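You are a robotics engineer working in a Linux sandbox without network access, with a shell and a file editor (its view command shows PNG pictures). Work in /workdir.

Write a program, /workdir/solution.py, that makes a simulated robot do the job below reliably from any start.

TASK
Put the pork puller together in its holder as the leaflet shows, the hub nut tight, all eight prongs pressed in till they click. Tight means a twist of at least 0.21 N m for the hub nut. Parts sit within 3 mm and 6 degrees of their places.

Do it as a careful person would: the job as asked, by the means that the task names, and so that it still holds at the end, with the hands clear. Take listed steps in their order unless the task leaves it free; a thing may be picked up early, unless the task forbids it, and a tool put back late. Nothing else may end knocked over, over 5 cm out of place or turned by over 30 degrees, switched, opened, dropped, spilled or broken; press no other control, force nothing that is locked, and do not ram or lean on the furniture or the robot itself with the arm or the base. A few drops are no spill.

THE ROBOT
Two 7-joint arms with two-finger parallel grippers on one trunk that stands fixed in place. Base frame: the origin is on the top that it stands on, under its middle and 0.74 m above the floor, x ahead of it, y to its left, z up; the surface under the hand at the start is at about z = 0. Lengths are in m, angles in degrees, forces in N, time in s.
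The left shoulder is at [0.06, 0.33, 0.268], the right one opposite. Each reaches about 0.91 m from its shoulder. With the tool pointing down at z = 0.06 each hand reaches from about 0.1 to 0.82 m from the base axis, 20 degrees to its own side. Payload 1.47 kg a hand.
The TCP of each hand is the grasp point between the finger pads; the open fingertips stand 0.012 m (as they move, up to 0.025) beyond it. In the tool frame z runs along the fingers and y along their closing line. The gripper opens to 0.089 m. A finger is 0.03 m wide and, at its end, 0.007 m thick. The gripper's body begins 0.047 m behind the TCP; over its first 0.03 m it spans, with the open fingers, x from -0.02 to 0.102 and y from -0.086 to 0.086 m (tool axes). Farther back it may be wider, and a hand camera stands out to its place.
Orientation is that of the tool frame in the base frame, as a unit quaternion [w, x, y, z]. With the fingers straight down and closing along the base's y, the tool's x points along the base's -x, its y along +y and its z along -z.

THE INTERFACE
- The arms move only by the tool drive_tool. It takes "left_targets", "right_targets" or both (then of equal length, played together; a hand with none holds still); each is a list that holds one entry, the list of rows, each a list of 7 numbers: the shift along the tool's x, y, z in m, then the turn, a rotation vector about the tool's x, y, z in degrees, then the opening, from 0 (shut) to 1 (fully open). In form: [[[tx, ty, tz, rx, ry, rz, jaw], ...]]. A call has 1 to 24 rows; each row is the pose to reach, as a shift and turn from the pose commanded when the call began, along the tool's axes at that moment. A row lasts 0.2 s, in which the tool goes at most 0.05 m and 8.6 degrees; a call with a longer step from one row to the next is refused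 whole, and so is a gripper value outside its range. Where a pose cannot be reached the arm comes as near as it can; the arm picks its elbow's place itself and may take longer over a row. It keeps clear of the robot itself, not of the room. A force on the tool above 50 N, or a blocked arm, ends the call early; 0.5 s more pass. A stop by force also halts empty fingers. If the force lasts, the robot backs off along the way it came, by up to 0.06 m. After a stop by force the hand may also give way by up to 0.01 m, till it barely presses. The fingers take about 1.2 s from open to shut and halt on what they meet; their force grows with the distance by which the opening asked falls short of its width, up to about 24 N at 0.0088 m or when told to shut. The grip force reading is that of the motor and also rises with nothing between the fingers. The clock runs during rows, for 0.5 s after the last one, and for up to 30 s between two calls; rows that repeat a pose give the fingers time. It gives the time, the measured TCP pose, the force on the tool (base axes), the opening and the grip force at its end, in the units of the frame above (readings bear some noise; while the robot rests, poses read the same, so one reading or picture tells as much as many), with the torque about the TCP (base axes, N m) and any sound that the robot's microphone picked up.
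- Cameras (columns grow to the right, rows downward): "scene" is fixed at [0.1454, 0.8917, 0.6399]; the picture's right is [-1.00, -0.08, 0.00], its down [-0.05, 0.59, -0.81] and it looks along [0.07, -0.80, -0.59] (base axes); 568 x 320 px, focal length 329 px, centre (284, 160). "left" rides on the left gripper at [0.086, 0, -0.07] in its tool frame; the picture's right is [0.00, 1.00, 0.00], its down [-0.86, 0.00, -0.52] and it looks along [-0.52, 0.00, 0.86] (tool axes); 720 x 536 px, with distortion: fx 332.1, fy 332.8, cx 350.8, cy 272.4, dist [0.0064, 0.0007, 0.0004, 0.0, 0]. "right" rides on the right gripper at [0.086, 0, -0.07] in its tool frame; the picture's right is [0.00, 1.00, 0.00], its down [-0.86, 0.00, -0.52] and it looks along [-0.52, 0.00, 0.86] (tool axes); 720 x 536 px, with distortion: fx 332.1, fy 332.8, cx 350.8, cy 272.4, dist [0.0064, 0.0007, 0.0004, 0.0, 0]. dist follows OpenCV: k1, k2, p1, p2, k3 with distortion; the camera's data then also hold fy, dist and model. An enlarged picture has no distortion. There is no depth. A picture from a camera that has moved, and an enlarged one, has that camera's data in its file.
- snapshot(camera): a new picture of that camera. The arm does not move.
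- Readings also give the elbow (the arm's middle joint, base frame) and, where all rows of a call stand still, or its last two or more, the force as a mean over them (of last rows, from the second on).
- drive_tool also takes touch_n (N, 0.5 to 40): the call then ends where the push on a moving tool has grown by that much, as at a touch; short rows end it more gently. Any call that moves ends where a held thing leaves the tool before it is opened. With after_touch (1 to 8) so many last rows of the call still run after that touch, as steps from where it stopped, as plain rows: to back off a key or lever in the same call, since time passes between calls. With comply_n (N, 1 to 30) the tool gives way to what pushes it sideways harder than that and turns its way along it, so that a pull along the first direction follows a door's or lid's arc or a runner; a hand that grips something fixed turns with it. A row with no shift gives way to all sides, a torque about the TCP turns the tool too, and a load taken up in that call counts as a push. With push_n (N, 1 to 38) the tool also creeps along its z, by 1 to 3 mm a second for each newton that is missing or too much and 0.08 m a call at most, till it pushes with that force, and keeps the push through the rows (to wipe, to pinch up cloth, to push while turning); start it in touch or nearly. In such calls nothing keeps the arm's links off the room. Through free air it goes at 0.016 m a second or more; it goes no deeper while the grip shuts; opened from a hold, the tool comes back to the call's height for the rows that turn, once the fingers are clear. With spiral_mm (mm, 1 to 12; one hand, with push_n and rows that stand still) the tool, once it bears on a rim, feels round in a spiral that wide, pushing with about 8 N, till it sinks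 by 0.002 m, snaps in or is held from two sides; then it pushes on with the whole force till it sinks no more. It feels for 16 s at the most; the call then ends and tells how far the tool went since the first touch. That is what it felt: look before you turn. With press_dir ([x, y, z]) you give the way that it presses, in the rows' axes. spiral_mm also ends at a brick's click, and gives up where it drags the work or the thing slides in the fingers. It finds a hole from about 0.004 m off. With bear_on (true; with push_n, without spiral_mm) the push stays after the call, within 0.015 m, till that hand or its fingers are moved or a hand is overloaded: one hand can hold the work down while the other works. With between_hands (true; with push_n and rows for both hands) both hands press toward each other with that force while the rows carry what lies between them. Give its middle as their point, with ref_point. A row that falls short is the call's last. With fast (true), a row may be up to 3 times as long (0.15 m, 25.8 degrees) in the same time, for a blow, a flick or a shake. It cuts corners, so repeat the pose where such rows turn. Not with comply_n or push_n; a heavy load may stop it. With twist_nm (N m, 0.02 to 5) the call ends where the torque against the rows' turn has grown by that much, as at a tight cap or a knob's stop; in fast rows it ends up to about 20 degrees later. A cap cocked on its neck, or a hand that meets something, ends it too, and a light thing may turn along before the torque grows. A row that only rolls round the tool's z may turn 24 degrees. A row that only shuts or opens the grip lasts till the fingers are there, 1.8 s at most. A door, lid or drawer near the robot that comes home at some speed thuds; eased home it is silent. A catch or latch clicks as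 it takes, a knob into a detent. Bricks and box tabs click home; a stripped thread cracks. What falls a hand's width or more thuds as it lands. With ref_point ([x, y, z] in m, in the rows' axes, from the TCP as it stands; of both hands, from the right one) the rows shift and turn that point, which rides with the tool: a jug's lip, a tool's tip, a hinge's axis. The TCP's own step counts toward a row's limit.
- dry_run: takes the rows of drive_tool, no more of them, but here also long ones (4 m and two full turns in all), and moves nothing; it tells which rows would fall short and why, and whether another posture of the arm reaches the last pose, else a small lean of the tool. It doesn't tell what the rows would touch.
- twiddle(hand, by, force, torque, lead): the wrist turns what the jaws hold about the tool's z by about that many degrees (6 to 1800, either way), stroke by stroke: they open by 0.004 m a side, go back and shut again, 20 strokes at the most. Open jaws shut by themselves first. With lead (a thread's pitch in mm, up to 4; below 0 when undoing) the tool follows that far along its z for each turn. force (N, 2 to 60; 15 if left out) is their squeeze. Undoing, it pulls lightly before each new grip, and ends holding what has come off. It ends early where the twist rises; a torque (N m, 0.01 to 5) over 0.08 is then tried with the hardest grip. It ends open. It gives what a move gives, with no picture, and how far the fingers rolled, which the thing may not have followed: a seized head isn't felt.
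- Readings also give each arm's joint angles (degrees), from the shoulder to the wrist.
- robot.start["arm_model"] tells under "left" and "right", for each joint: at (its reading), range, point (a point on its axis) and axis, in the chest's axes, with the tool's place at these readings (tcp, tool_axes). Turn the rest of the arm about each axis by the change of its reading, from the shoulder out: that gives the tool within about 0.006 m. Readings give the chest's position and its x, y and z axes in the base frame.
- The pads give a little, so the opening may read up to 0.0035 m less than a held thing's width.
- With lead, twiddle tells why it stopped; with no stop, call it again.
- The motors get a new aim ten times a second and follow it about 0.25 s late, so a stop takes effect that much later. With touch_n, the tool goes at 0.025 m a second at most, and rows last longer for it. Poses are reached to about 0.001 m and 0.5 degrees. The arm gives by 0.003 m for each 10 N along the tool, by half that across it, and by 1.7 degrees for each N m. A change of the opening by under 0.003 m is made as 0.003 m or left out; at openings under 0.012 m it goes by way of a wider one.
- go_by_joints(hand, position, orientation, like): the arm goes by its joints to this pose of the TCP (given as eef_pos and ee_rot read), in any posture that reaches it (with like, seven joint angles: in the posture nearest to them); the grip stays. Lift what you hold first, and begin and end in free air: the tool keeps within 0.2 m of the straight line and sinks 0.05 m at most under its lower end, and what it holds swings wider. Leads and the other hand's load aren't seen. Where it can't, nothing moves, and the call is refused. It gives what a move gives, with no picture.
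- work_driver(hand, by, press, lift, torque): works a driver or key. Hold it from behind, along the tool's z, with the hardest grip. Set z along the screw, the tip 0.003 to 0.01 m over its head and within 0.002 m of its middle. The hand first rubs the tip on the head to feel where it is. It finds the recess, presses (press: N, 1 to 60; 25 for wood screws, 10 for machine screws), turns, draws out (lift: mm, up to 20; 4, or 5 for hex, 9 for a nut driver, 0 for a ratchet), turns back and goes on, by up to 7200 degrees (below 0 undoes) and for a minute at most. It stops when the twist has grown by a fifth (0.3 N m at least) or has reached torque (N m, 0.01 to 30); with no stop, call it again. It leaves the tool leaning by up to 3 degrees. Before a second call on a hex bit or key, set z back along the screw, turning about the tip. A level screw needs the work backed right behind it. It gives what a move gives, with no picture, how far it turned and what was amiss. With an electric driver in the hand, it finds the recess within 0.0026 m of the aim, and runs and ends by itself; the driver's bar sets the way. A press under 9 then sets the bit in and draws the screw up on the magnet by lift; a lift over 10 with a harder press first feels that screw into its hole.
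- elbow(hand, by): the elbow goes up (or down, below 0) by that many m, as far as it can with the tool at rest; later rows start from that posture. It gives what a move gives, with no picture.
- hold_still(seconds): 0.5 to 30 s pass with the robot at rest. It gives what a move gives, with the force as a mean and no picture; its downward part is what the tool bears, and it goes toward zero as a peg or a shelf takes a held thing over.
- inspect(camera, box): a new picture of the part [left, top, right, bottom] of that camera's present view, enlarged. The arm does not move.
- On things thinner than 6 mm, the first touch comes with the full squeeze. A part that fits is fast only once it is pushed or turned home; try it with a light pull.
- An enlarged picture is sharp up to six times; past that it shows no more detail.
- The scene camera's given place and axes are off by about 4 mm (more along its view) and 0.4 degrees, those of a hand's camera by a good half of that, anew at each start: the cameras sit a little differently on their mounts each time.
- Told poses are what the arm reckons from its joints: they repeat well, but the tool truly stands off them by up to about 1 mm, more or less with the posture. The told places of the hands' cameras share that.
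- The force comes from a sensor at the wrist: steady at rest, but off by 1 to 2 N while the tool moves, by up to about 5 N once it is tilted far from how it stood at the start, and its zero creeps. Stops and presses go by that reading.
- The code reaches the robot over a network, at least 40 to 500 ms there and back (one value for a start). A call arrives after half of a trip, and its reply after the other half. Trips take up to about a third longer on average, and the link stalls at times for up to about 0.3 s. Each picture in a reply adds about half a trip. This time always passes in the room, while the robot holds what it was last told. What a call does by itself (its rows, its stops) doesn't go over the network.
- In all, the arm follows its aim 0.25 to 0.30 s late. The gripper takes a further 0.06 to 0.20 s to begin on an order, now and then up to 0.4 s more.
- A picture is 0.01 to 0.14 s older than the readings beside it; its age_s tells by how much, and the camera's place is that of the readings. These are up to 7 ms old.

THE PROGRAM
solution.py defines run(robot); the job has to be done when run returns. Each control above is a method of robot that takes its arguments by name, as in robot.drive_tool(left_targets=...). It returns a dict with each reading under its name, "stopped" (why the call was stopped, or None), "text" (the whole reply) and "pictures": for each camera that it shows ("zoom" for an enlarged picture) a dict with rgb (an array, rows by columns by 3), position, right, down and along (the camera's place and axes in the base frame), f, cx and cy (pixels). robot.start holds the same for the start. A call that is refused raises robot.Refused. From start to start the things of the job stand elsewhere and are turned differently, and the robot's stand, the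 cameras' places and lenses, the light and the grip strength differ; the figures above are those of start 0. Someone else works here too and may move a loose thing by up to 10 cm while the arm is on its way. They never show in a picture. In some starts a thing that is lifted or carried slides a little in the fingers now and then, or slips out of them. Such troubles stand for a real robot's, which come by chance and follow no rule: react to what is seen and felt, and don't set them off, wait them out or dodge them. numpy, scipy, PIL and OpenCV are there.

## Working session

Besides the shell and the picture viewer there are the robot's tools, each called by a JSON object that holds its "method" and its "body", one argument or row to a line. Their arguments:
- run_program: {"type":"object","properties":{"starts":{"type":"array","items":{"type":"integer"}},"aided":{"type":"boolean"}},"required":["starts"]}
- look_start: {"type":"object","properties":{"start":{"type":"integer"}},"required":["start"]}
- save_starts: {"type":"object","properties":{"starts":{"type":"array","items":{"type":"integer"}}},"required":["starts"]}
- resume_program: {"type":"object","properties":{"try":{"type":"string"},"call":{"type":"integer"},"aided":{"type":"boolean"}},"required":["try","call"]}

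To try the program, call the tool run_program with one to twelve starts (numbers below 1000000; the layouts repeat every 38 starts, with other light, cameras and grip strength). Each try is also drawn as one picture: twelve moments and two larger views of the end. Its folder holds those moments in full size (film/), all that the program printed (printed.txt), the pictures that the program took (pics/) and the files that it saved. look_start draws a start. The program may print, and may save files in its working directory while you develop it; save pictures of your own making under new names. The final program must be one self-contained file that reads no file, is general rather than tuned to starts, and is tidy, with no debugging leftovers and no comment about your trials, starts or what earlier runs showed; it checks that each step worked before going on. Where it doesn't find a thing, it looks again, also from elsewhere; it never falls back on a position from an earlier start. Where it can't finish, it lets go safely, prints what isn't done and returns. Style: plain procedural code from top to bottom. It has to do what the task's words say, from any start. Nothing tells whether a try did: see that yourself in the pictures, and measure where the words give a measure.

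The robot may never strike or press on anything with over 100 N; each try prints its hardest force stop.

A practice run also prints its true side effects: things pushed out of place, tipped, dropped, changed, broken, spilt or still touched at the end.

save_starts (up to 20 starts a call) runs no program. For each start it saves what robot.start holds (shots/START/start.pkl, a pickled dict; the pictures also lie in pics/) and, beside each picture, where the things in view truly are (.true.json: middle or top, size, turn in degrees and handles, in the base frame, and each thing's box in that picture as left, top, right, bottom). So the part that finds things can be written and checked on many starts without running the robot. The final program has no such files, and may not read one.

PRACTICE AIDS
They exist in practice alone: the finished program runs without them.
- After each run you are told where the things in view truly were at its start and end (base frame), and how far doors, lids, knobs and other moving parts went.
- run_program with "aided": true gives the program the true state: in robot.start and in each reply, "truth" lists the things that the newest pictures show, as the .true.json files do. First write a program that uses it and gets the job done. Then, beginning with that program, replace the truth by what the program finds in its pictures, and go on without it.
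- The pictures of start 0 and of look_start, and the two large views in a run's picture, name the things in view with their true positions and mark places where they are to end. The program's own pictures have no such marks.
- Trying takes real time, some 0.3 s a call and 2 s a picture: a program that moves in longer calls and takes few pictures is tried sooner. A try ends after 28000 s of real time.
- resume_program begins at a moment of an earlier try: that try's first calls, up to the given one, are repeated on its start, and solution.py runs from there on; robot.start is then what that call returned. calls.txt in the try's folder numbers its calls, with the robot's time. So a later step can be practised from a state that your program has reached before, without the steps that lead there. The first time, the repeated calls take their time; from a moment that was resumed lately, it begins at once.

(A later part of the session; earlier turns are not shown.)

```bash
cd /workdir; cat src/f_task.py; cat dev/hooks.py; cat dev/build.sh dev/res.sh dev/lg.sh
```

```text
# ---------------------------------------------------------------- looking around

LEAST_MERIT = 0.25


def bodies(without=()):
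    return [(SHAPES[name], pose) for name, pose in job.poses.items() if name not in without]


def loaded_rack():
    return SHAPES['rack'] + [solid for name in job.racked for solid in set_at(SHAPES[name], RACK_PLACES[name])]


def set_rack(pose):
    job.poses['rack'] = pose
    job.poses.update({name: chain(pose, standing(*np.array(RACK_PLACES[name]) * MM)) for name in job.racked})


def survey(bearings):
    views = []
    for hand in BASES:
        use(hand)
        set_fingers(hand, FULL_OPENING)
        for bearing in bearings:
            travel(hand, lookout(hand, bearing))
            views.append(wide_view(hand))
    return views


def find_things(names):
    """Looks the table over, again from other places if need be, and notes where the things are."""
    views = []
    for bearings in ((50, 8, -35), (75, 30, -14, -60)):
        views += survey(bearings)
        for name in [name for name in names if name not in job.poses]:
            found = candidates(name, loaded_rack() if name == 'rack' else SHAPES[name], views, bodies())
            log(f'find {name} ' + ' '.join(f'{show(p)} q{q:.2f}' for p, q in found[:2]))  #D
            if found and found[0][1] > LEAST_MERIT:
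                job.poses[name] = found[0][0]
                if name == 'rack':
                    set_rack(found[0][0])
        if all(name in job.poses for name in names):
            return views
    raise Setback('not found: ' + ', '.join(name for name in names if name not in job.poses))


def calibrate(hand):
    """Finds how the camera truly sits on the hand, from views of the holder with the wrist turned."""
    use(hand)
    holder, things, points = job.poses['holder'], obstacles(hand), hand_skin(FULL_OPENING)
    bearing, radius = arm_terms(hand, holder)[:2]
    views, marks, pixels = [], [], []
    for share, height in ((0, 0.22), (0.1, 0.11), (0.5, 0.11), (0.9, 0.11), (1, 0.22)):
        poses = [arm_pose(hand, [bearing, min(radius, 0.57), z, 0, 0, roll])
                 for z in (height, height + 0.05) for roll in range(-120, 121, 10)]
        poses = [pose for pose in poses if spare_room(hand, pose, points, things).min() > 0.008]
        poses = [pose for pose in poses if pose[0][2] == poses[0][0][2]]
        if not poses:
            continue
        pose = poses[round(share * (len(poses) - 1))]
        travel(hand, pose)
        view = close_view(hand, holder[0], 0.085)
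        seen, merit = fit([view], SHAPES['holder'], holder, [10, 10, 4, 0.5, 0.5, 3], [12, 12, 0, 0, 0, 2],
                          others=bodies(['holder']))
        if merit > 0.4:
            views.append(view)
            marks.append(to_local(seen, visible_edges(view, SHAPES['holder'], seen)[0]))
            pixels.append(project(view, to_base(seen, marks[-1])))
    if len(views) < 3:
        raise Setback(f'the {hand} camera did not get a good look at the holder')

    def solved(values):
        return (values[:3], turn(values[3:6])), shifted(holder, [*values[6:8], 0, 0, 0, values[8]], (holder[0], np.eye(3)))

    def misfit(values):
        error, place = solved(values * spread)
        moved = [SimpleNamespace(**{**vars(view), 'pose': chain(view.pose, error)}) for view in views]
        misses = [project(view, to_base(place, mark)) - seen for view, mark, seen in zip(moved, marks, pixels)]
        return np.r_[np.vstack(misses).ravel() * 0.1, values]

    spread = np.array([2.5 * MM] * 3 + [0.3] * 3 + [10 * MM, 10 * MM, 3])
    result = least_squares(misfit, np.zeros(9))
    job.mount_error[hand], place = solved(result.x * spread)
    log(f'calibrate {hand} {(result.x * spread)[:3] / MM} {(result.x * spread)[3:6]} {show(place)} rms {10 * np.std(result.fun[:-9]):.2f}')  #D
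    if job.calibrated:
        job.offset[hand] = holder[0] - place[0]
        job.aim[hand] = job.aim[hand][0] + job.offset[hand], job.aim[hand][1]
    else:
        job.poses['holder'] = place
    job.calibrated.append(hand)


# ---------------------------------------------------------------- choosing a grip

def grip_rule(low, width, approach, release, entry, spins=range(0, 360, 15)):
    """In mm: the fingers' lowest corner over the part's foot, the part's width, the openings to come and
    to let go with, and how deep the part goes in; then the directions from which it may be gripped."""
    return SimpleNamespace(low=low * MM, width=width * MM, approach=approach * MM, release=release * MM,
                           entry=entry * MM, spins=spins)


GRIPS = {'shaft': grip_rule(96, 12, 44, 36, 35.5), 'guard': grip_rule(10, 32, 62, 52, 98),
         'sleeve': grip_rule(14, 24, 52, 42, 76), 'disc': grip_rule(11, 28, 37, 37, 40, range(45, 360, 90)),
         'nut': grip_rule(4, 28, 56, 42, 9.5),
         **{name: grip_rule(20 if 'short' in name else 30, 12, 32, 22, 10) for name in PRONGS}}
SEATS = {'shaft': 16 * MM, 'guard': 74 * MM, 'sleeve': 96 * MM, 'disc': 132 * MM, 'nut': 162.5 * MM}
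STEPS = [*SEATS, *PRONGS]


def height_of(name):
    return max(solid['outer'][-1, 1] for solid in SHAPES[name] if 'outer' in solid)


def seat_of(name):
    """The pose that the part takes when it is put in its place."""
    if name in PRONGS:
        kind, _, number = name.split()
        return chain(job.poses['disc'], standing(*np.array([*SOCKETS[kind][int(number) - 1], 5]) * MM))
    x, y, _ = job.tip if name != 'shaft' else job.poses['holder'][0]
    return standing(x, y, SEATS[name], yaw_of(job.poses['holder']))


def tool_on(name, spin, lean):
    """The tool's pose in the part's frame when it grips from that direction, leaning by so much."""
    axes = turn(UP * spin) @ turn([0, lean, 0]) * [1, -1, -1]
    pads = GRIPS[name].low + 10 * MM * np.cos(np.radians(lean)) + 16 * MM * abs(np.sin(np.radians(lean)))
    return UP * pads - axes[:, 2] * (fingertip(GRIPS[name].width) - 10 * MM), axes


def awkwardness(hand, pose, lifts, points, things):
    """How tight things are for the tool at the pose and above it; endless where it doesn't fit."""
    room = np.inf
    for lift in lifts:
        room = np.minimum(room, spare_room(hand, raised(pose, lift), points, things))
        if room.min() < 0:
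            return np.inf
    return 10 * (np.maximum(1 - room / 0.025, 0) ** 2).sum() + (arm_terms(hand, pose)[5] / 90) ** 2


def choose_grip(name):
    """The hand, lean, and spins about the part at its pick-up and at its seat that leave the most room."""
    rule, here, seat = GRIPS[name], job.poses[name], seat_of(name)
    period = 90 if name in ('shaft', 'disc') else 15
    coming, leaving, plans = hand_skin(rule.approach), hand_skin(rule.release), []
    for lean in (0, 10, 20, 30, -12):
        for hand in BASES:
            around_part = obstacles(hand, [name])
            around_seat = obstacles(hand, [name] + ([] if name in PRONGS else list(SEATS)))
            picks = {spin: awkwardness(hand, chain(here, tool_on(name, spin, lean)), (0, 0.03, 0.07), coming, around_part)
                     for spin in rule.spins}
            if min(picks.values()) == np.inf:
                continue
            puts = {spin: awkwardness(hand, chain(seat, tool_on(name, spin, lean)), (0, rule.entry + 0.03), leaving,
                                      around_seat) for spin in rule.spins}
            reach = length(here[0] - BASES[hand]) ** 2 + length(seat[0] - BASES[hand]) ** 2
            cost = abs(lean) / 3 + 5 * reach + 20 * job.mishaps.count((name, hand))
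            plans += [(picks[a] + puts[b] + cost, hand, lean, a, b)
                      for a in picks for b in puts if (a - b) % period == 0]
    if not plans or min(plans)[0] == np.inf:
        raise Setback(f'no way to reach the {name}')
    log(f'plan {name} {min(plans)}')  #D
    return min(plans)[1:]


# ---------------------------------------------------------------- taking a part

def spot_part(hand, name, search):
    """Measures the part where it is thought to stand, with the rack if it stands in that."""
    pose, top = job.poses[name], height_of(name)
    ends = to_base(pose, [0 * UP, top * UP])
    if name in job.racked:
        view = close_view(hand, ends, 0.03 + search * MM)
        ranges = [search, search, 0, 0, 0, search / 4]
        rack, merit = fit([view], loaded_rack(), job.poses['rack'], ranges, ranges, (pose[0], np.eye(3)),
                          bodies(['rack', *job.racked]))
        if merit > LEAST_MERIT:
            set_rack(rack)
            _, merit = fit([view], SHAPES[name], job.poses[name], [0.3, 0.3, 0.3, 0.3, 0.3, 0], others=bodies([name]))
    else:
        view = close_view(hand, ends, max(solid['outer'][:, 0].max() for solid in SHAPES[name]) + (search + 4) * MM)
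        spin = search / 2 * (name == 'disc')
        job.poses[name], merit = fit([view], SHAPES[name], pose, [search, search, 0.5, 0, 0, spin],
                                     [search, search, 0, 0, 0, spin], others=bodies([name]))
    if merit < LEAST_MERIT:
        forget(name)
        raise Setback(f'the {name} is not where it was')


def forget(name):
    for lost in ['rack', *job.racked] if name in job.racked else [name]:
        job.poses.pop(lost, None)


def take(name, hand, lean, spin):
    """Grips the part and lifts it clear of where it stood."""
    rule, on_part = GRIPS[name], tool_on(name, spin, lean)
    above = max(height_of(name) + 0.012, 0.05) - rule.low
    set_fingers(hand, rule.approach)
    travel(hand, raised(chain(job.poses[name], on_part), above))
    spot_part(hand, name, 12)
    goal = chain(job.poses[name], on_part)
    trim(hand, raised(goal, above), job.poses[name][0] + UP * above)
    if not drive(hand, [goal], touch_n=4):
        raise Setback(f'the fingers met something on the way down to the {name}')
    spot_part(hand, name, 3)
    goal = chain(job.poses[name], on_part)
    if length(goal[0] - measured(hand)[0]) > 0.8 * MM:
        trim(hand, goal, job.poses[name][0])
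    set_fingers(hand, 0)
    if abs(opening_of(hand) - rule.width) > 3.5 * MM:
        forget(name)
        raise Setback(f'the fingers did not close on the {name}')
    job.held, job.grip = name, chain(inverse(measured(hand)), job.poses.pop(name))
    job.grip[0][1] = 0
    if name in job.racked:
        job.racked.remove(name)
    log_truth('gripped', hand, name)  #D
    drive(hand, [raised(job.aim[hand], 0.045 if name == 'shaft' else 0.03)])


# ---------------------------------------------------------------- putting a part in

def spot_held(hand, view):
    """Measures how the held part now sits in the fingers."""
    name, tool = job.held, measured(hand)
    pads = to_base(tool, UP * 0.012), tool[1]
    twist = 3 * (name == 'disc')
    pose, merit = fit([view], SHAPES[name], chain(tool, job.grip), [2, 0.7, 2, 0.5, 2, twist], [4, 1.2, 8, 0, 6, twist],
                      pads, bodies())
    log_slide(chain(tool, job.grip), pose, pads, merit)  #D
    if merit > LEAST_MERIT:
        job.grip = chain(inverse(tool), pose)


def spot_seat(hand, view, name):
    """Measures the holder, the shaft's tip or the disc anew, whichever is to take the part."""
    held = [(SHAPES[name], chain(measured(hand), job.grip))]
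    base = 'holder' if name == 'shaft' else 'disc' if name in PRONGS else 'shaft'
    frame = (seat_of(name)[0] + UP * GRIPS[name].entry, np.eye(3))
    spread = [1.5, 1.5, 0.7, 0, 0, 0.2] if base == 'holder' else [1.5, 1.5, 0.7, 0.3, 0.3, 1.5 * (base == 'disc')]
    pose, merit = fit([view], SHAPES[base], job.poses[base], spread, [3, 3, 0, 0, 0, 0], frame, bodies([base]) + held)
    if merit > LEAST_MERIT:
        job.poses[base] = pose
        if base == 'shaft':
            job.tip = to_base(pose, UP * height_of('shaft'))


def put(name, hand, spin):
    """Sets the held part in its place, turned by the spin, and lets go."""
    rule = GRIPS[name]
    short = 24 * MM if name == 'guard' else 0

    def tool_at(height):
        return chain(chain(seat_of(name), standing(0, 0, height, spin)), inverse(job.grip))

    def depth():
        return rule.entry - to_local(seat_of(name), chain(measured(hand), job.grip)[0])[2]

    travel(hand, tool_at(rule.entry + 0.03))
    for _ in range(3):
        part = chain(measured(hand), job.grip)
        mouth = seat_of(name)[0] + UP * rule.entry
        if name in ('guard', 'disc'):
            spot_held(hand, close_view(hand, part[0], 0.08))
        else:
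            view = close_view(hand, [part[0] + UP * height_of(name), mouth], 0.025)
            spot_held(hand, view)
            spot_seat(hand, view, name)
        log_truth('above', hand, name)  #D
        trim(hand, tool_at(rule.entry + 4 * MM), mouth)
        drive(hand, [tool_at(short - 2 * MM * (short == 0))], touch_n=4)
        log(f'   depth {depth() / MM:.1f} of {rule.entry / MM:.1f}')  #D
        if depth() > max(rule.entry - short - 6 * MM, 2.5 * MM):
            break
        drive(hand, [tool_at(rule.entry + 0.03)])
    else:
        raise Setback(f'the {name} does not go in')
    job.held, job.poses[name] = None, chain(seat_of(name), standing(0, 0, 0, spin))
    set_fingers(hand, rule.release)
    drive(hand, [raised(job.aim[hand], max(height_of(name), 0 if name in PRONGS else rule.entry - short) - rule.low + 0.012)])


def check_seat(name, hand):
    """Measures the placed part; returns how far it stands above its seat."""
    pose = job.poses[name]
    ends = to_base(pose, [0 * UP, height_of(name) * UP])
    view = close_view(hand, ends, 0.08 if name in ('guard', 'disc') else 0.03)
    spin = 3 * (name == 'disc')
    seen, merit = fit([view], SHAPES[name], pose, [0.5, 0.5, 3, 0.5, 0.5, spin], [0, 0, 8, 0, 0, spin], others=bodies([name]))
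    log_truth('placed', hand, name)  #D
    return seen[0][2] - pose[0][2]


def onto_nut(hand):
    """Brings the open fingers round the nut, upright and with the wrist in the middle of its range."""
    nut = job.poses['nut']
    pose = arm_pose(hand, [*arm_terms(hand, chain(nut, tool_on('nut', 0, 0)))[:5], 0])
    set_fingers(hand, GRIPS['nut'].release)
    travel(hand, raised(pose, 0.025))
    job.poses['nut'] = raised(nut, check_seat('nut', hand))
    pose = job.poses['nut'][0] + pose[0] - nut[0], pose[1]
    trim(hand, raised(pose, 0.025), job.poses['nut'][0] + 0.025 * UP)
    if not drive(hand, [pose], touch_n=4):
        raise Setback('the fingers met something on the way down to the nut')


def off_nut(hand):
    job.aim[hand] = measured(hand)
    set_fingers(hand, GRIPS['nut'].release)
    drive(hand, [raised(job.aim[hand], 0.03)])


def nut_twist(hand):
    """Turns the nut on with the hardest grip; returns the twist that it stands."""
    onto_nut(hand)
    set_fingers(hand, 0)
    before = job.reading[hand + '_wrist_torque'][2]
    rows = [[0, 0, 0, 0, 0, k, 0] for k in range(1, 21)]
    note_reply(job.robot.drive_tool(**{hand + '_targets': [rows]}, twist_nm=0.27))
    twist = job.reading[hand + '_wrist_torque'][2] - before
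    log(f'   twist {before} {twist} {show(measured(hand))} {job.reading[hand + "_grip_force"]} {job.reading["stopped"]}')  #D
    off_nut(hand)
    return twist


def tighten(hand):
    for _ in range(8):
        onto_nut(hand)
        note_reply(job.robot.twiddle(hand=hand, by=1800, force=15, torque=0.3, lead=1.25))
        log('   twiddle ' + job.reading['text'].split('fingers rolled')[-1].replace('\n', ' ') + show(measured(hand)))  #D
        seated = bool(job.reading['stopped'])
        off_nut(hand)
        if seated and nut_twist(hand) > -9:
            break
    check_seat('disc', hand)


def press(name, hand):
    pose = job.poses[name]
    tool = measured(hand)
    set_fingers(hand, 0)
    top = to_base(pose, UP * height_of(name))
    goal = top - tool[1] @ [0, 0.004, 0.025], tool[1]
    trim(hand, raised(goal, 0.008), top + 0.008 * UP)
    drive(hand, [raised(goal, -0.001)], touch_n=3)
    job.heard = []
    for force in (8, 14, 20, 26, 32):
        note_reply(job.robot.drive_tool(**{hand + '_targets': [[[0, 0, 0, 0, 0, 0, 0]] * 5]}, push_n=force))
        log(f'   press {force} {(measured(hand)[0] - goal[0]) / MM} {job.reading[hand + "_ft_force"]} {job.heard}')  #D
        if job.heard:
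            break
    job.aim[hand] = raised(measured(hand), -0.65 * MM * force)
    drive(hand, [raised(goal, 0.012)])
    check_seat(name, hand)


def fit_part(name):
    if name not in job.poses:
        find_things(['rack' if name in job.racked else name])
    hand, lean, pick_spin, put_spin = choose_grip(name)
    use(hand)
    take(name, hand, lean, pick_spin)
    put(name, hand, put_spin - pick_spin)
    check_seat(name, hand)
    if name == 'shaft':
        job.tip = to_base(job.poses['shaft'], UP * height_of('shaft'))
    if name == 'nut':
        tighten(hand)
    if name in PRONGS:
        press(name, hand)


def begin(robot):
    job.robot, job.reading, job.heard, job.mishaps = robot, robot.start, [], []
    job.poses, job.racked, job.calibrated, job.done = {}, list(RACK_PLACES), [], []
    job.held = job.hand = job.step = None
    job.offset = {hand: np.zeros(3) for hand in BASES}
    job.mount_error = {hand: standing(0, 0) for hand in BASES}
    job.jaw = {hand: 1 for hand in BASES}
    job.aim = {hand: measured(hand) for hand in BASES}
    job.camera = {}
    for hand in BASES:
        picture = robot.start['pictures'][hand]
        job.camera[hand] = (chain(inverse(measured(hand)), told_camera(picture)), picture['f'],
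                            (picture['cx'], picture['cy']), np.array(picture['rgb'].shape[1::-1]))
        drive(hand, [raised(job.aim[hand], 0.38 - job.aim[hand][0][2])])
    for hand in BASES:
        reset_arm(hand)
    find_things(['leaflet', 'holder', 'rack', 'guard', 'disc', 'sleeve', 'nut'])
    calibrate('right')
    calibrate('left')


def run(robot):
    begin(robot)
    for name in [name for name in STEPS if name not in job.done]:
        job.step = name
        for attempt in range(4):
            try:
                fit_part(name)
                job.done.append(name)
                break
            except Setback as trouble:
                print(trouble)
                log(f'SETBACK {trouble}')  #D
                if job.held:
                    return
                drive(job.hand, [raised(job.aim[job.hand], 0.06)])
        else:
            return
    for hand in BASES:
        park(hand)


# ==== development only
import pickle, time, os
np.set_printoptions(precision=2, suppress=True, linewidth=170)
DBG = SimpleNamespace(n=0, f=open('log.txt', 'w'), truth=[], pics=0, calls=0, dumps=0, resume=None)
TNAME = dict(shaft='drive shaft', guard='splash guard', sleeve='spacer sleeve', disc='prong disc', nut='hub nut')
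def log(s):
    DBG.f.write(f"[{job.reading['time_s']:.0f}] {s}\n"); DBG.f.flush()
def show(p): return f"({p[0][0]*1e3:.1f} {p[0][1]*1e3:.1f} {p[0][2]*1e3:.1f} y{yaw_of(p):.1f} t{tilt_of(p):.1f})"
def log_reply(r):
    for l in r['text'].split('\n'):
        if l.startswith(('heard', 'stopped')) and 'as much as was asked' not in l: log('   ! ' + l[:200])
def log_drive(hand, aim, error, twist, n, options):
    r = job.reading
    log(f"      . {hand[0]} n{n} {show(measured(hand))} err {error*1e3} {twist} F{np.array(r[hand+'_ft_force'])} o{opening_of(hand)*1e3:.1f} J{np.array(r[hand+'_joint angles']).astype(int)} {'STOP' if r['stopped'] else ''}")
def log_slide(old, new, frame, merit):
    d = (to_base(new, to_local(old, frame[0])) - frame[0]) @ frame[1]
    log(f"   slide {d*1e3} {turn_of(new[1] @ old[1].T) @ frame[1]} q{merit:.2f}")
def log_truth(tag, hand, name):
    mine = chain(measured(hand), job.grip) if job.held else job.poses[name]
    c = to_base(mine, UP * height_of(name) / 2)
    T = [t for t in DBG.truth if t['name'] == TNAME.get(name, name[:-2])]
    if T:
        t = min(T, key=lambda t: length(c - t['centre']))
        log(f"   truth {tag} {name}: mine-true {(c - t['centre'])*1e3} yaw {yaw_of(mine):.1f}/{t['yaw']} tilt {tilt_of(mine):.1f}/{t['tilt']}")
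_make_view, _fit, _run = make_view, fit, run
def make_view(hand, picture):
    v = _make_view(hand, picture); DBG.pics += 1; v.index = DBG.pics
    cv2.imwrite(f'view{v.index:03d}.png', v.rgb[..., ::-1])
    pickle.dump({k: getattr(v, k) for k in ('pose', 'focal', 'bulge', 'centre', 'screens')}, open(f'view{v.index:03d}.pkl', 'wb'))
    return v
def fit(views, shape, pose, spread, search=None, frame=None, others=()):
    p, q = _fit(views, shape, pose, spread, search, frame, others)
    if not hasattr(views[0], 'masks'):
        name = next((k for k, s in SHAPES.items() if s is shape), 'rack+'); DBG.n += 1
        log(f"   fit#{DBG.n} v{views[0].index} {name} {show(p)} moved {(p[0]-pose[0])*1e3} q{q:.2f}")
        pickle.dump(dict(view=views[0].index, name=name, args=(shape, pose, spread, search, frame, others), result=(p, q)), open(f'fit{DBG.n:03d}.pkl', 'wb'))
    return p, q
class Spy:
    def __init__(s, r): s.r = r; s.start = r.start; s.Refused = r.Refused
    def __getattr__(s, k):
        def call(**kw):
            DBG.calls += 1
            out = getattr(s.r, k)(**kw)
            if k in ('inspect', 'snapshot') and out.get('truth'):
                t = out['truth']; DBG.truth = t['things'] if isinstance(t, dict) else t
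            return out
        return call
def dump(tag):
    DBG.dumps += 1
    state = {k: v for k, v in vars(job).items() if k not in ('robot', 'reading')}
    state['reading'] = {k: v for k, v in job.reading.items() if k not in ('pictures', 'truth')}
    pickle.dump((DBG.calls, state), open(f'state{DBG.dumps:02d}.pkl', 'wb'))
    log(f'=== {tag} state{DBG.dumps:02d} call {DBG.calls}')
_fit_part, _begin = fit_part, begin
def fit_part(name):
    dump(name); _fit_part(name)
def begin(robot):
    if DBG.resume is None: return _begin(robot)
    import base64
    DBG.calls, state = pickle.loads(base64.b64decode(DBG.resume))
    vars(job).update(state); job.robot = robot
def run(robot):
    t = time.time()
    try: _run(Spy(robot))
    finally: log(f'end real {time.time()-t:.0f}s cpu {time.process_time():.0f}s')
cd /workdir
if [ "$1" = final ]; then cat src/*.py | grep -v '#D$' > solution.py; else cat src/*.py dev/hooks.py > solution.py; fi
python3 -c "import ast;ast.parse(open('solution.py').read())"
# sh dev/res.sh RUNPREFIX STATENO [extra.py]
cd /workdir; sh dev/build.sh
python3 - "$@" <<'PY'
import sys,glob,pickle,base64
f=glob.glob(f'runs/{sys.argv[1]}*/state{int(sys.argv[2]):02d}.pkl')[0]; b=open(f,'rb').read()
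open('solution.py','a').write(f"\nDBG.resume = {base64.b64encode(b)!r}\n"+(open(sys.argv[3]).read() if len(sys.argv)>3 else ''))
print(f,'call',pickle.loads(b)[0])
PY
# sh dev/lg.sh RUNPREFIX [all]
for d in /workdir/runs/$1*; do echo "## $d"; if [ "$2" = all ]; then cat $d/log.txt; else grep -v "^\[[0-9]*\]       \. " $d/log.txt | grep -v "\] travel"; fi | sed 's/np.float64//g' | cut -c1-190; done
```

```bash
cd /workdir; sh dev/lg.sh 018 | tail -90; ls runs/018_start6 | head -30; tail -30 runs/018_start6/calls.txt
```

```text
[223] === nut state05 call 133
[223] plan nut ((7.969832645684026), 'left', 0, 330, 300)
[231]    fit#31 v33 nut (430.2 152.3 -0.2 y0.0 t0.0) moved [-4.83 -1.03 -0.22] q0.88
[237]    fit#32 v34 nut (430.0 152.4 -0.3 y0.0 t0.0) moved [-0.23  0.16 -0.09] q0.78
[239]    truth gripped nut: mine-true [-0.14  1.22 -0.3 ] yaw 0.0/-149.0 tilt 0.0/0
[244]    fit#33 v35 nut (272.2 -47.7 202.1 y-30.0 t0.1) moved [ 0.91  1.66 -0.52] q0.79
[244]    slide [-1.03 -1.58  0.52] [0.12 0.15 0.  ] q0.79
[244]    fit#34 v35 shaft (270.1 -49.8 15.9 y-90.1 t0.0) moved [-0.83 -0.32  0.  ] q0.45
[244]    truth above nut: mine-true [ 0.21  1.34 -0.92] yaw -30.0/-179.0 tilt 0.1/0
[249]    depth 9.4 of 9.5
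[251]    fit#35 v36 nut (269.9 -49.6 163.2 y-30.1 t0.2) moved [-0.34  0.22  0.69] q0.76
[251]    truth placed nut: mine-true [ 0.24  0.17 -0.5 ] yaw -30.1/-179.0 tilt 0.0/0
[253]    fit#36 v37 nut (270.1 -49.6 163.2 y-30.1 t0.2) moved [-0.18  0.28  0.73] q0.75
[253]    truth placed nut: mine-true [ 0.24  0.17 -0.5 ] yaw -30.1/-179.0 tilt 0.0/0
[320]    twiddle : 1050.0 strokes: 7(268.5 -49.5 189.1 y148.9 t179.3)
[327]    fit#37 v38 nut (270.3 -49.6 159.6 y-30.1 t0.1) moved [ 0.07  0.24 -3.58] q0.76
[327]    truth placed nut: mine-true [0.24 0.17 3.23] yaw -30.1/-143.0 tilt 0.0/0
[397]    twiddle : 1050.0 strokes: 7(269.6 -50.0 185.7 y148.6 t178.9)
[403]    fit#38 v39 nut (270.2 -49.7 156.1 y-30.1 t0.1) moved [-0.08  0.12 -3.56] q0.79
[403]    truth placed nut: mine-true [0.24 0.17 3.65] yaw -30.1/-106.0 tilt 0.0/0
[422]    ! stopped: the twist at the wrist rose to the torque asked for
[422]    twiddle : 83.0 strokes: 3 stopped: the twist at the wrist rose to the torque asked for(269.1 -50.3 183.9 y-160.1 t179.8)
[427]    fit#39 v40 nut (270.4 -49.6 155.5 y-30.1 t0.2) moved [ 0.19  0.24 -0.55] q0.75
[427]    truth placed nut: mine-true [0.24 0.17 0.09] yaw -30.1/162.0 tilt 0.0/0
[433]    ! stopped in row 7 (left hand): the torque grew by the amount asked; the commanded pose is now the measured one
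[433]    twist 0.01 0.13 (269.4 -50.5 184.1 y-67.0 t180.0) 28.1 stopped in row 7 (left hand): the torque grew by the amount asked; the commanded pose is now the measured one
[435]    fit#40 v41 disc (270.8 -49.1 132.4 y-2.3 t0.4) moved [-0.31  0.38  0.38] q0.71
[435]    truth placed disc: mine-true [ 1.06  0.5  -0.15] yaw -0.1/-93.0 tilt 0.0/0
[435] === short prong 1 state06 call 189
[435] plan short prong 1 ((17.840652819336427), 'right', 0, 135, 45)
[453]    fit#41 v42 rack+ (373.2 -268.4 0.0 y-104.8 t0.0) moved [ 0.38 -0.38  0.  ] q0.52
[453]    fit#42 v42 short prong 1 (353.9 -224.5 14.9 y-104.8 t0.1) moved [ 0.14 -0.01 -0.07] q0.77
[457]    fit#43 v43 rack+ (373.3 -268.7 0.0 y-104.7 t0.0) moved [ 0.04 -0.3   0.  ] q0.48
[457]    fit#44 v43 short prong 1 (353.9 -224.8 14.8 y-104.7 t0.1) moved [ 0.15  0.04 -0.15] q0.60
[459]    truth gripped short prong 1: mine-true [0.52 0.51 0.  ] yaw -104.7/-105.0 tilt 0.0/0
[464]    fit#45 v44 short prong 1 (299.0 -22.9 176.0 y-90.1 t0.5) moved [ 0.47 -0.92 -0.41] q0.62
[464]    slide [-0.12  1.12  0.41] [ 0.24 -0.34 -0.  ] q0.62
[464]    fit#46 v44 disc (270.9 -49.1 132.1 y-2.6 t0.1) moved [-0.2   0.37  0.13] q0.73
[464]    truth above short prong 1: mine-true [ 0.26  0.19 -1.01] yaw -90.1/-90.0 tilt 0.5/0
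[468]    depth 8.6 of 10.0
[470]    fit#47 v45 short prong 1 (299.4 -22.3 138.7 y-92.6 t0.0) moved [-0.3   0.53  1.58] q0.74
[470]    truth placed short prong 1: mine-true [ 0.73  0.11 -1.88] yaw -92.6/-92.0 tilt 0.1/0
[475]    press 8 [ 2.26  0.97 -0.01] [-0.1, 0.3, 8.3] []
[477]    ! heard: snap
[477]    press 14 [ 3.06  2.57 -1.31] [0.2, 1.0, 13.2] ['heard: snap']
[478]    fit#48 v46 short prong 1 (299.6 -22.5 132.1 y-92.6 t0.2) moved [-0.04  0.32 -4.99] q0.10
[478]    truth placed short prong 1: mine-true [ 1.73 -0.89 -0.88] yaw -92.6/-92.0 tilt 0.1/0
[478] === short prong 2 state07 call 215
[478] plan short prong 2 ((20.9530107831515), 'right', 0, 225, 135)
[490]    fit#49 v47 rack+ (373.0 -269.2 0.0 y-104.5 t0.0) moved [-0.27 -0.44  0.  ] q0.60
[490]    fit#50 v47 short prong 2 (341.3 -271.7 14.9 y-104.5 t0.1) moved [-0.06  0.13 -0.08] q0.78
[495]    fit#51 v48 rack+ (372.9 -269.2 0.0 y-104.6 t0.0) moved [-0.12 -0.09  0.  ] q0.56
[495]    fit#52 v48 short prong 2 (341.2 -271.7 14.9 y-104.6 t0.1) moved [-0.01  0.13 -0.12] q0.69
[497]    truth gripped short prong 2: mine-true [ 0.83 -0.08 -0.  ] yaw -104.6/-104.0 tilt 0.0/0
[502]    fit#53 v49 short prong 2 (245.5 -19.6 176.7 y-92.7 t0.4) moved [ 1.06  0.15 -0.72] q0.57
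[502]    slide [-0.2   0.89  0.71] [ 0.   -0.72 -0.  ] q0.57
[502]    fit#54 v49 disc (270.7 -49.2 132.2 y0.2 t0.1) moved [-0.13 -0.05  0.03] q0.66
[502]    truth above short prong 2: mine-true [ 0.47  0.53 -0.32] yaw -92.7/-93.0 tilt 0.4/0
[508]    depth 8.8 of 10.0
[510]    fit#55 v50 short prong 2 (242.5 -22.0 138.8 y-89.8 t0.1) moved [-0.54 -0.34  1.58] q0.78
[510]    truth placed short prong 2: mine-true [ 1.16  0.34 -1.8 ] yaw -89.8/-89.0 tilt 0.1/0
[515]    press 8 [0.49 1.53 0.11] [-1.2, 0.6, 7.9] []
[517]    ! heard: snap
[517]    press 14 [ 0.79  2.43 -1.19] [-2.6, 0.4, 13.7] ['heard: snap']
[518]    fit#56 v51 short prong 2 (243.0 -21.9 138.2 y-89.8 t0.1) moved [-0.12 -0.2   1.01] q0.76
[518]    truth placed short prong 2: mine-true [ 0.16  0.34 -0.8 ] yaw -89.8/-88.0 tilt 0.1/0
[518] === short prong 3 state08 call 242
[518] plan short prong 3 ((20.71257802602689), 'right', 0, 225, 45)
[527]    fit#57 v52 rack+ (373.0 -269.2 0.0 y-104.5 t0.0) moved [0.13 0.02 0.  ] q0.63
[527]    fit#58 v52 short prong 3 (329.2 -318.3 14.9 y-104.5 t0.1) moved [-0.07  0.11 -0.07] q0.76
[533]    fit#59 v53 rack+ (372.8 -269.4 0.0 y-104.5 t0.0) moved [-0.16 -0.15  0.  ] q0.53
[533]    fit#60 v53 short prong 3 (329.1 -318.3 14.8 y-104.5 t0.1) moved [-0.01  0.17 -0.16] q0.69
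[536]    truth gripped short prong 3: mine-true [ 1.12 -0.51  0.  ] yaw -104.5/-104.0 tilt 0.0/0
[545]    fit#61 v54 short prong 3 (245.2 -77.7 176.7 y-179.8 t0.5) moved [ 0.81 -0.55 -0.95] q0.55
[545]    slide [0.28 1.09 0.95] [ 0.23 -0.18 -0.  ] q0.55
[545]    fit#62 v54 disc (271.0 -49.8 132.3 y0.3 t0.0) moved [ 0.22 -0.65  0.17] q0.64
[545]    truth above short prong 3: mine-true [ 0.43 -0.58 -1.35] yaw -179.8/-180.0 tilt 0.5/1
[550]    depth 2.2 of 10.0
[551]    fit#63 v55 short prong 3 (243.3 -78.4 177.1 y-179.3 t0.1) moved [0.39 0.17 0.02] q0.60
[551]    slide [ 0.33  0.21 -0.02] [0.09 0.1  0.  ] q0.60
[551]    fit#64 v55 disc (271.1 -49.6 132.5 y0.3 t0.0) moved [0.16 0.24 0.17] q0.63
[551]    truth above short prong 3: mine-true [ 0.35 -0.42 -0.93] yaw -179.3/-179.0 tilt 0.1/0
[555]    depth 1.8 of 10.0
[556]    fit#65 v56 short prong 3 (242.9 -77.7 177.8 y-179.8 t0.2) moved [-0.12 -0.2  -0.25] q0.62
[556]    slide [-0.12  0.08  0.25] [ 0.04 -0.18  0.  ] q0.62
[556]    fit#66 v56 disc (270.9 -49.7 132.4 y0.3 t0.0) moved [-0.2  -0.14 -0.1 ] q0.62
[556]    truth above short prong 3: mine-true [ 0.01 -0.68 -1.19] yaw -179.8/-180.0 tilt 0.2/0
[558]    depth 2.5 of 10.0
[559] SETBACK the short prong 3 does not go in
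[559] end real 520s cpu 52s
calls.txt
film
film.png
fit001.pkl
fit002.pkl
fit003.pkl
fit004.pkl
fit005.pkl
fit006.pkl
fit007.pkl
fit008.pkl
fit009.pkl
fit010.pkl
fit011.pkl
fit012.pkl
fit013.pkl
fit014.pkl
fit015.pkl
fit016.pkl
fit017.pkl
fit018.pkl
fit019.pkl
fit020.pkl
fit021.pkl
fit022.pkl
fit023.pkl
fit024.pkl
fit025.pkl
fit026.pkl
fit027.pkl
243 521.9 s drive_tool
244 526.8 s drive_tool
245 526.9 s inspect
246 528.3 s drive_tool
247 529.2 s drive_tool
248 530.0 s drive_tool
249 530.9 s drive_tool
250 533.4 s drive_tool
251 533.6 s inspect
252 535.7 s drive_tool
253 536.5 s drive_tool
254 542.5 s drive_tool
255 543.8 s drive_tool
256 545.1 s elbow
257 545.2 s inspect
258 546.5 s drive_tool
259 547.3 s drive_tool
260 548.2 s drive_tool
261 549.0 s drive_tool
262 550.4 s drive_tool
263 551.2 s drive_tool
264 551.3 s inspect
265 552.6 s drive_tool
266 553.4 s drive_tool
267 554.7 s drive_tool
268 555.5 s drive_tool
269 555.6 s inspect
270 556.9 s drive_tool
271 558.2 s drive_tool
272 559.0 s drive_tool
```

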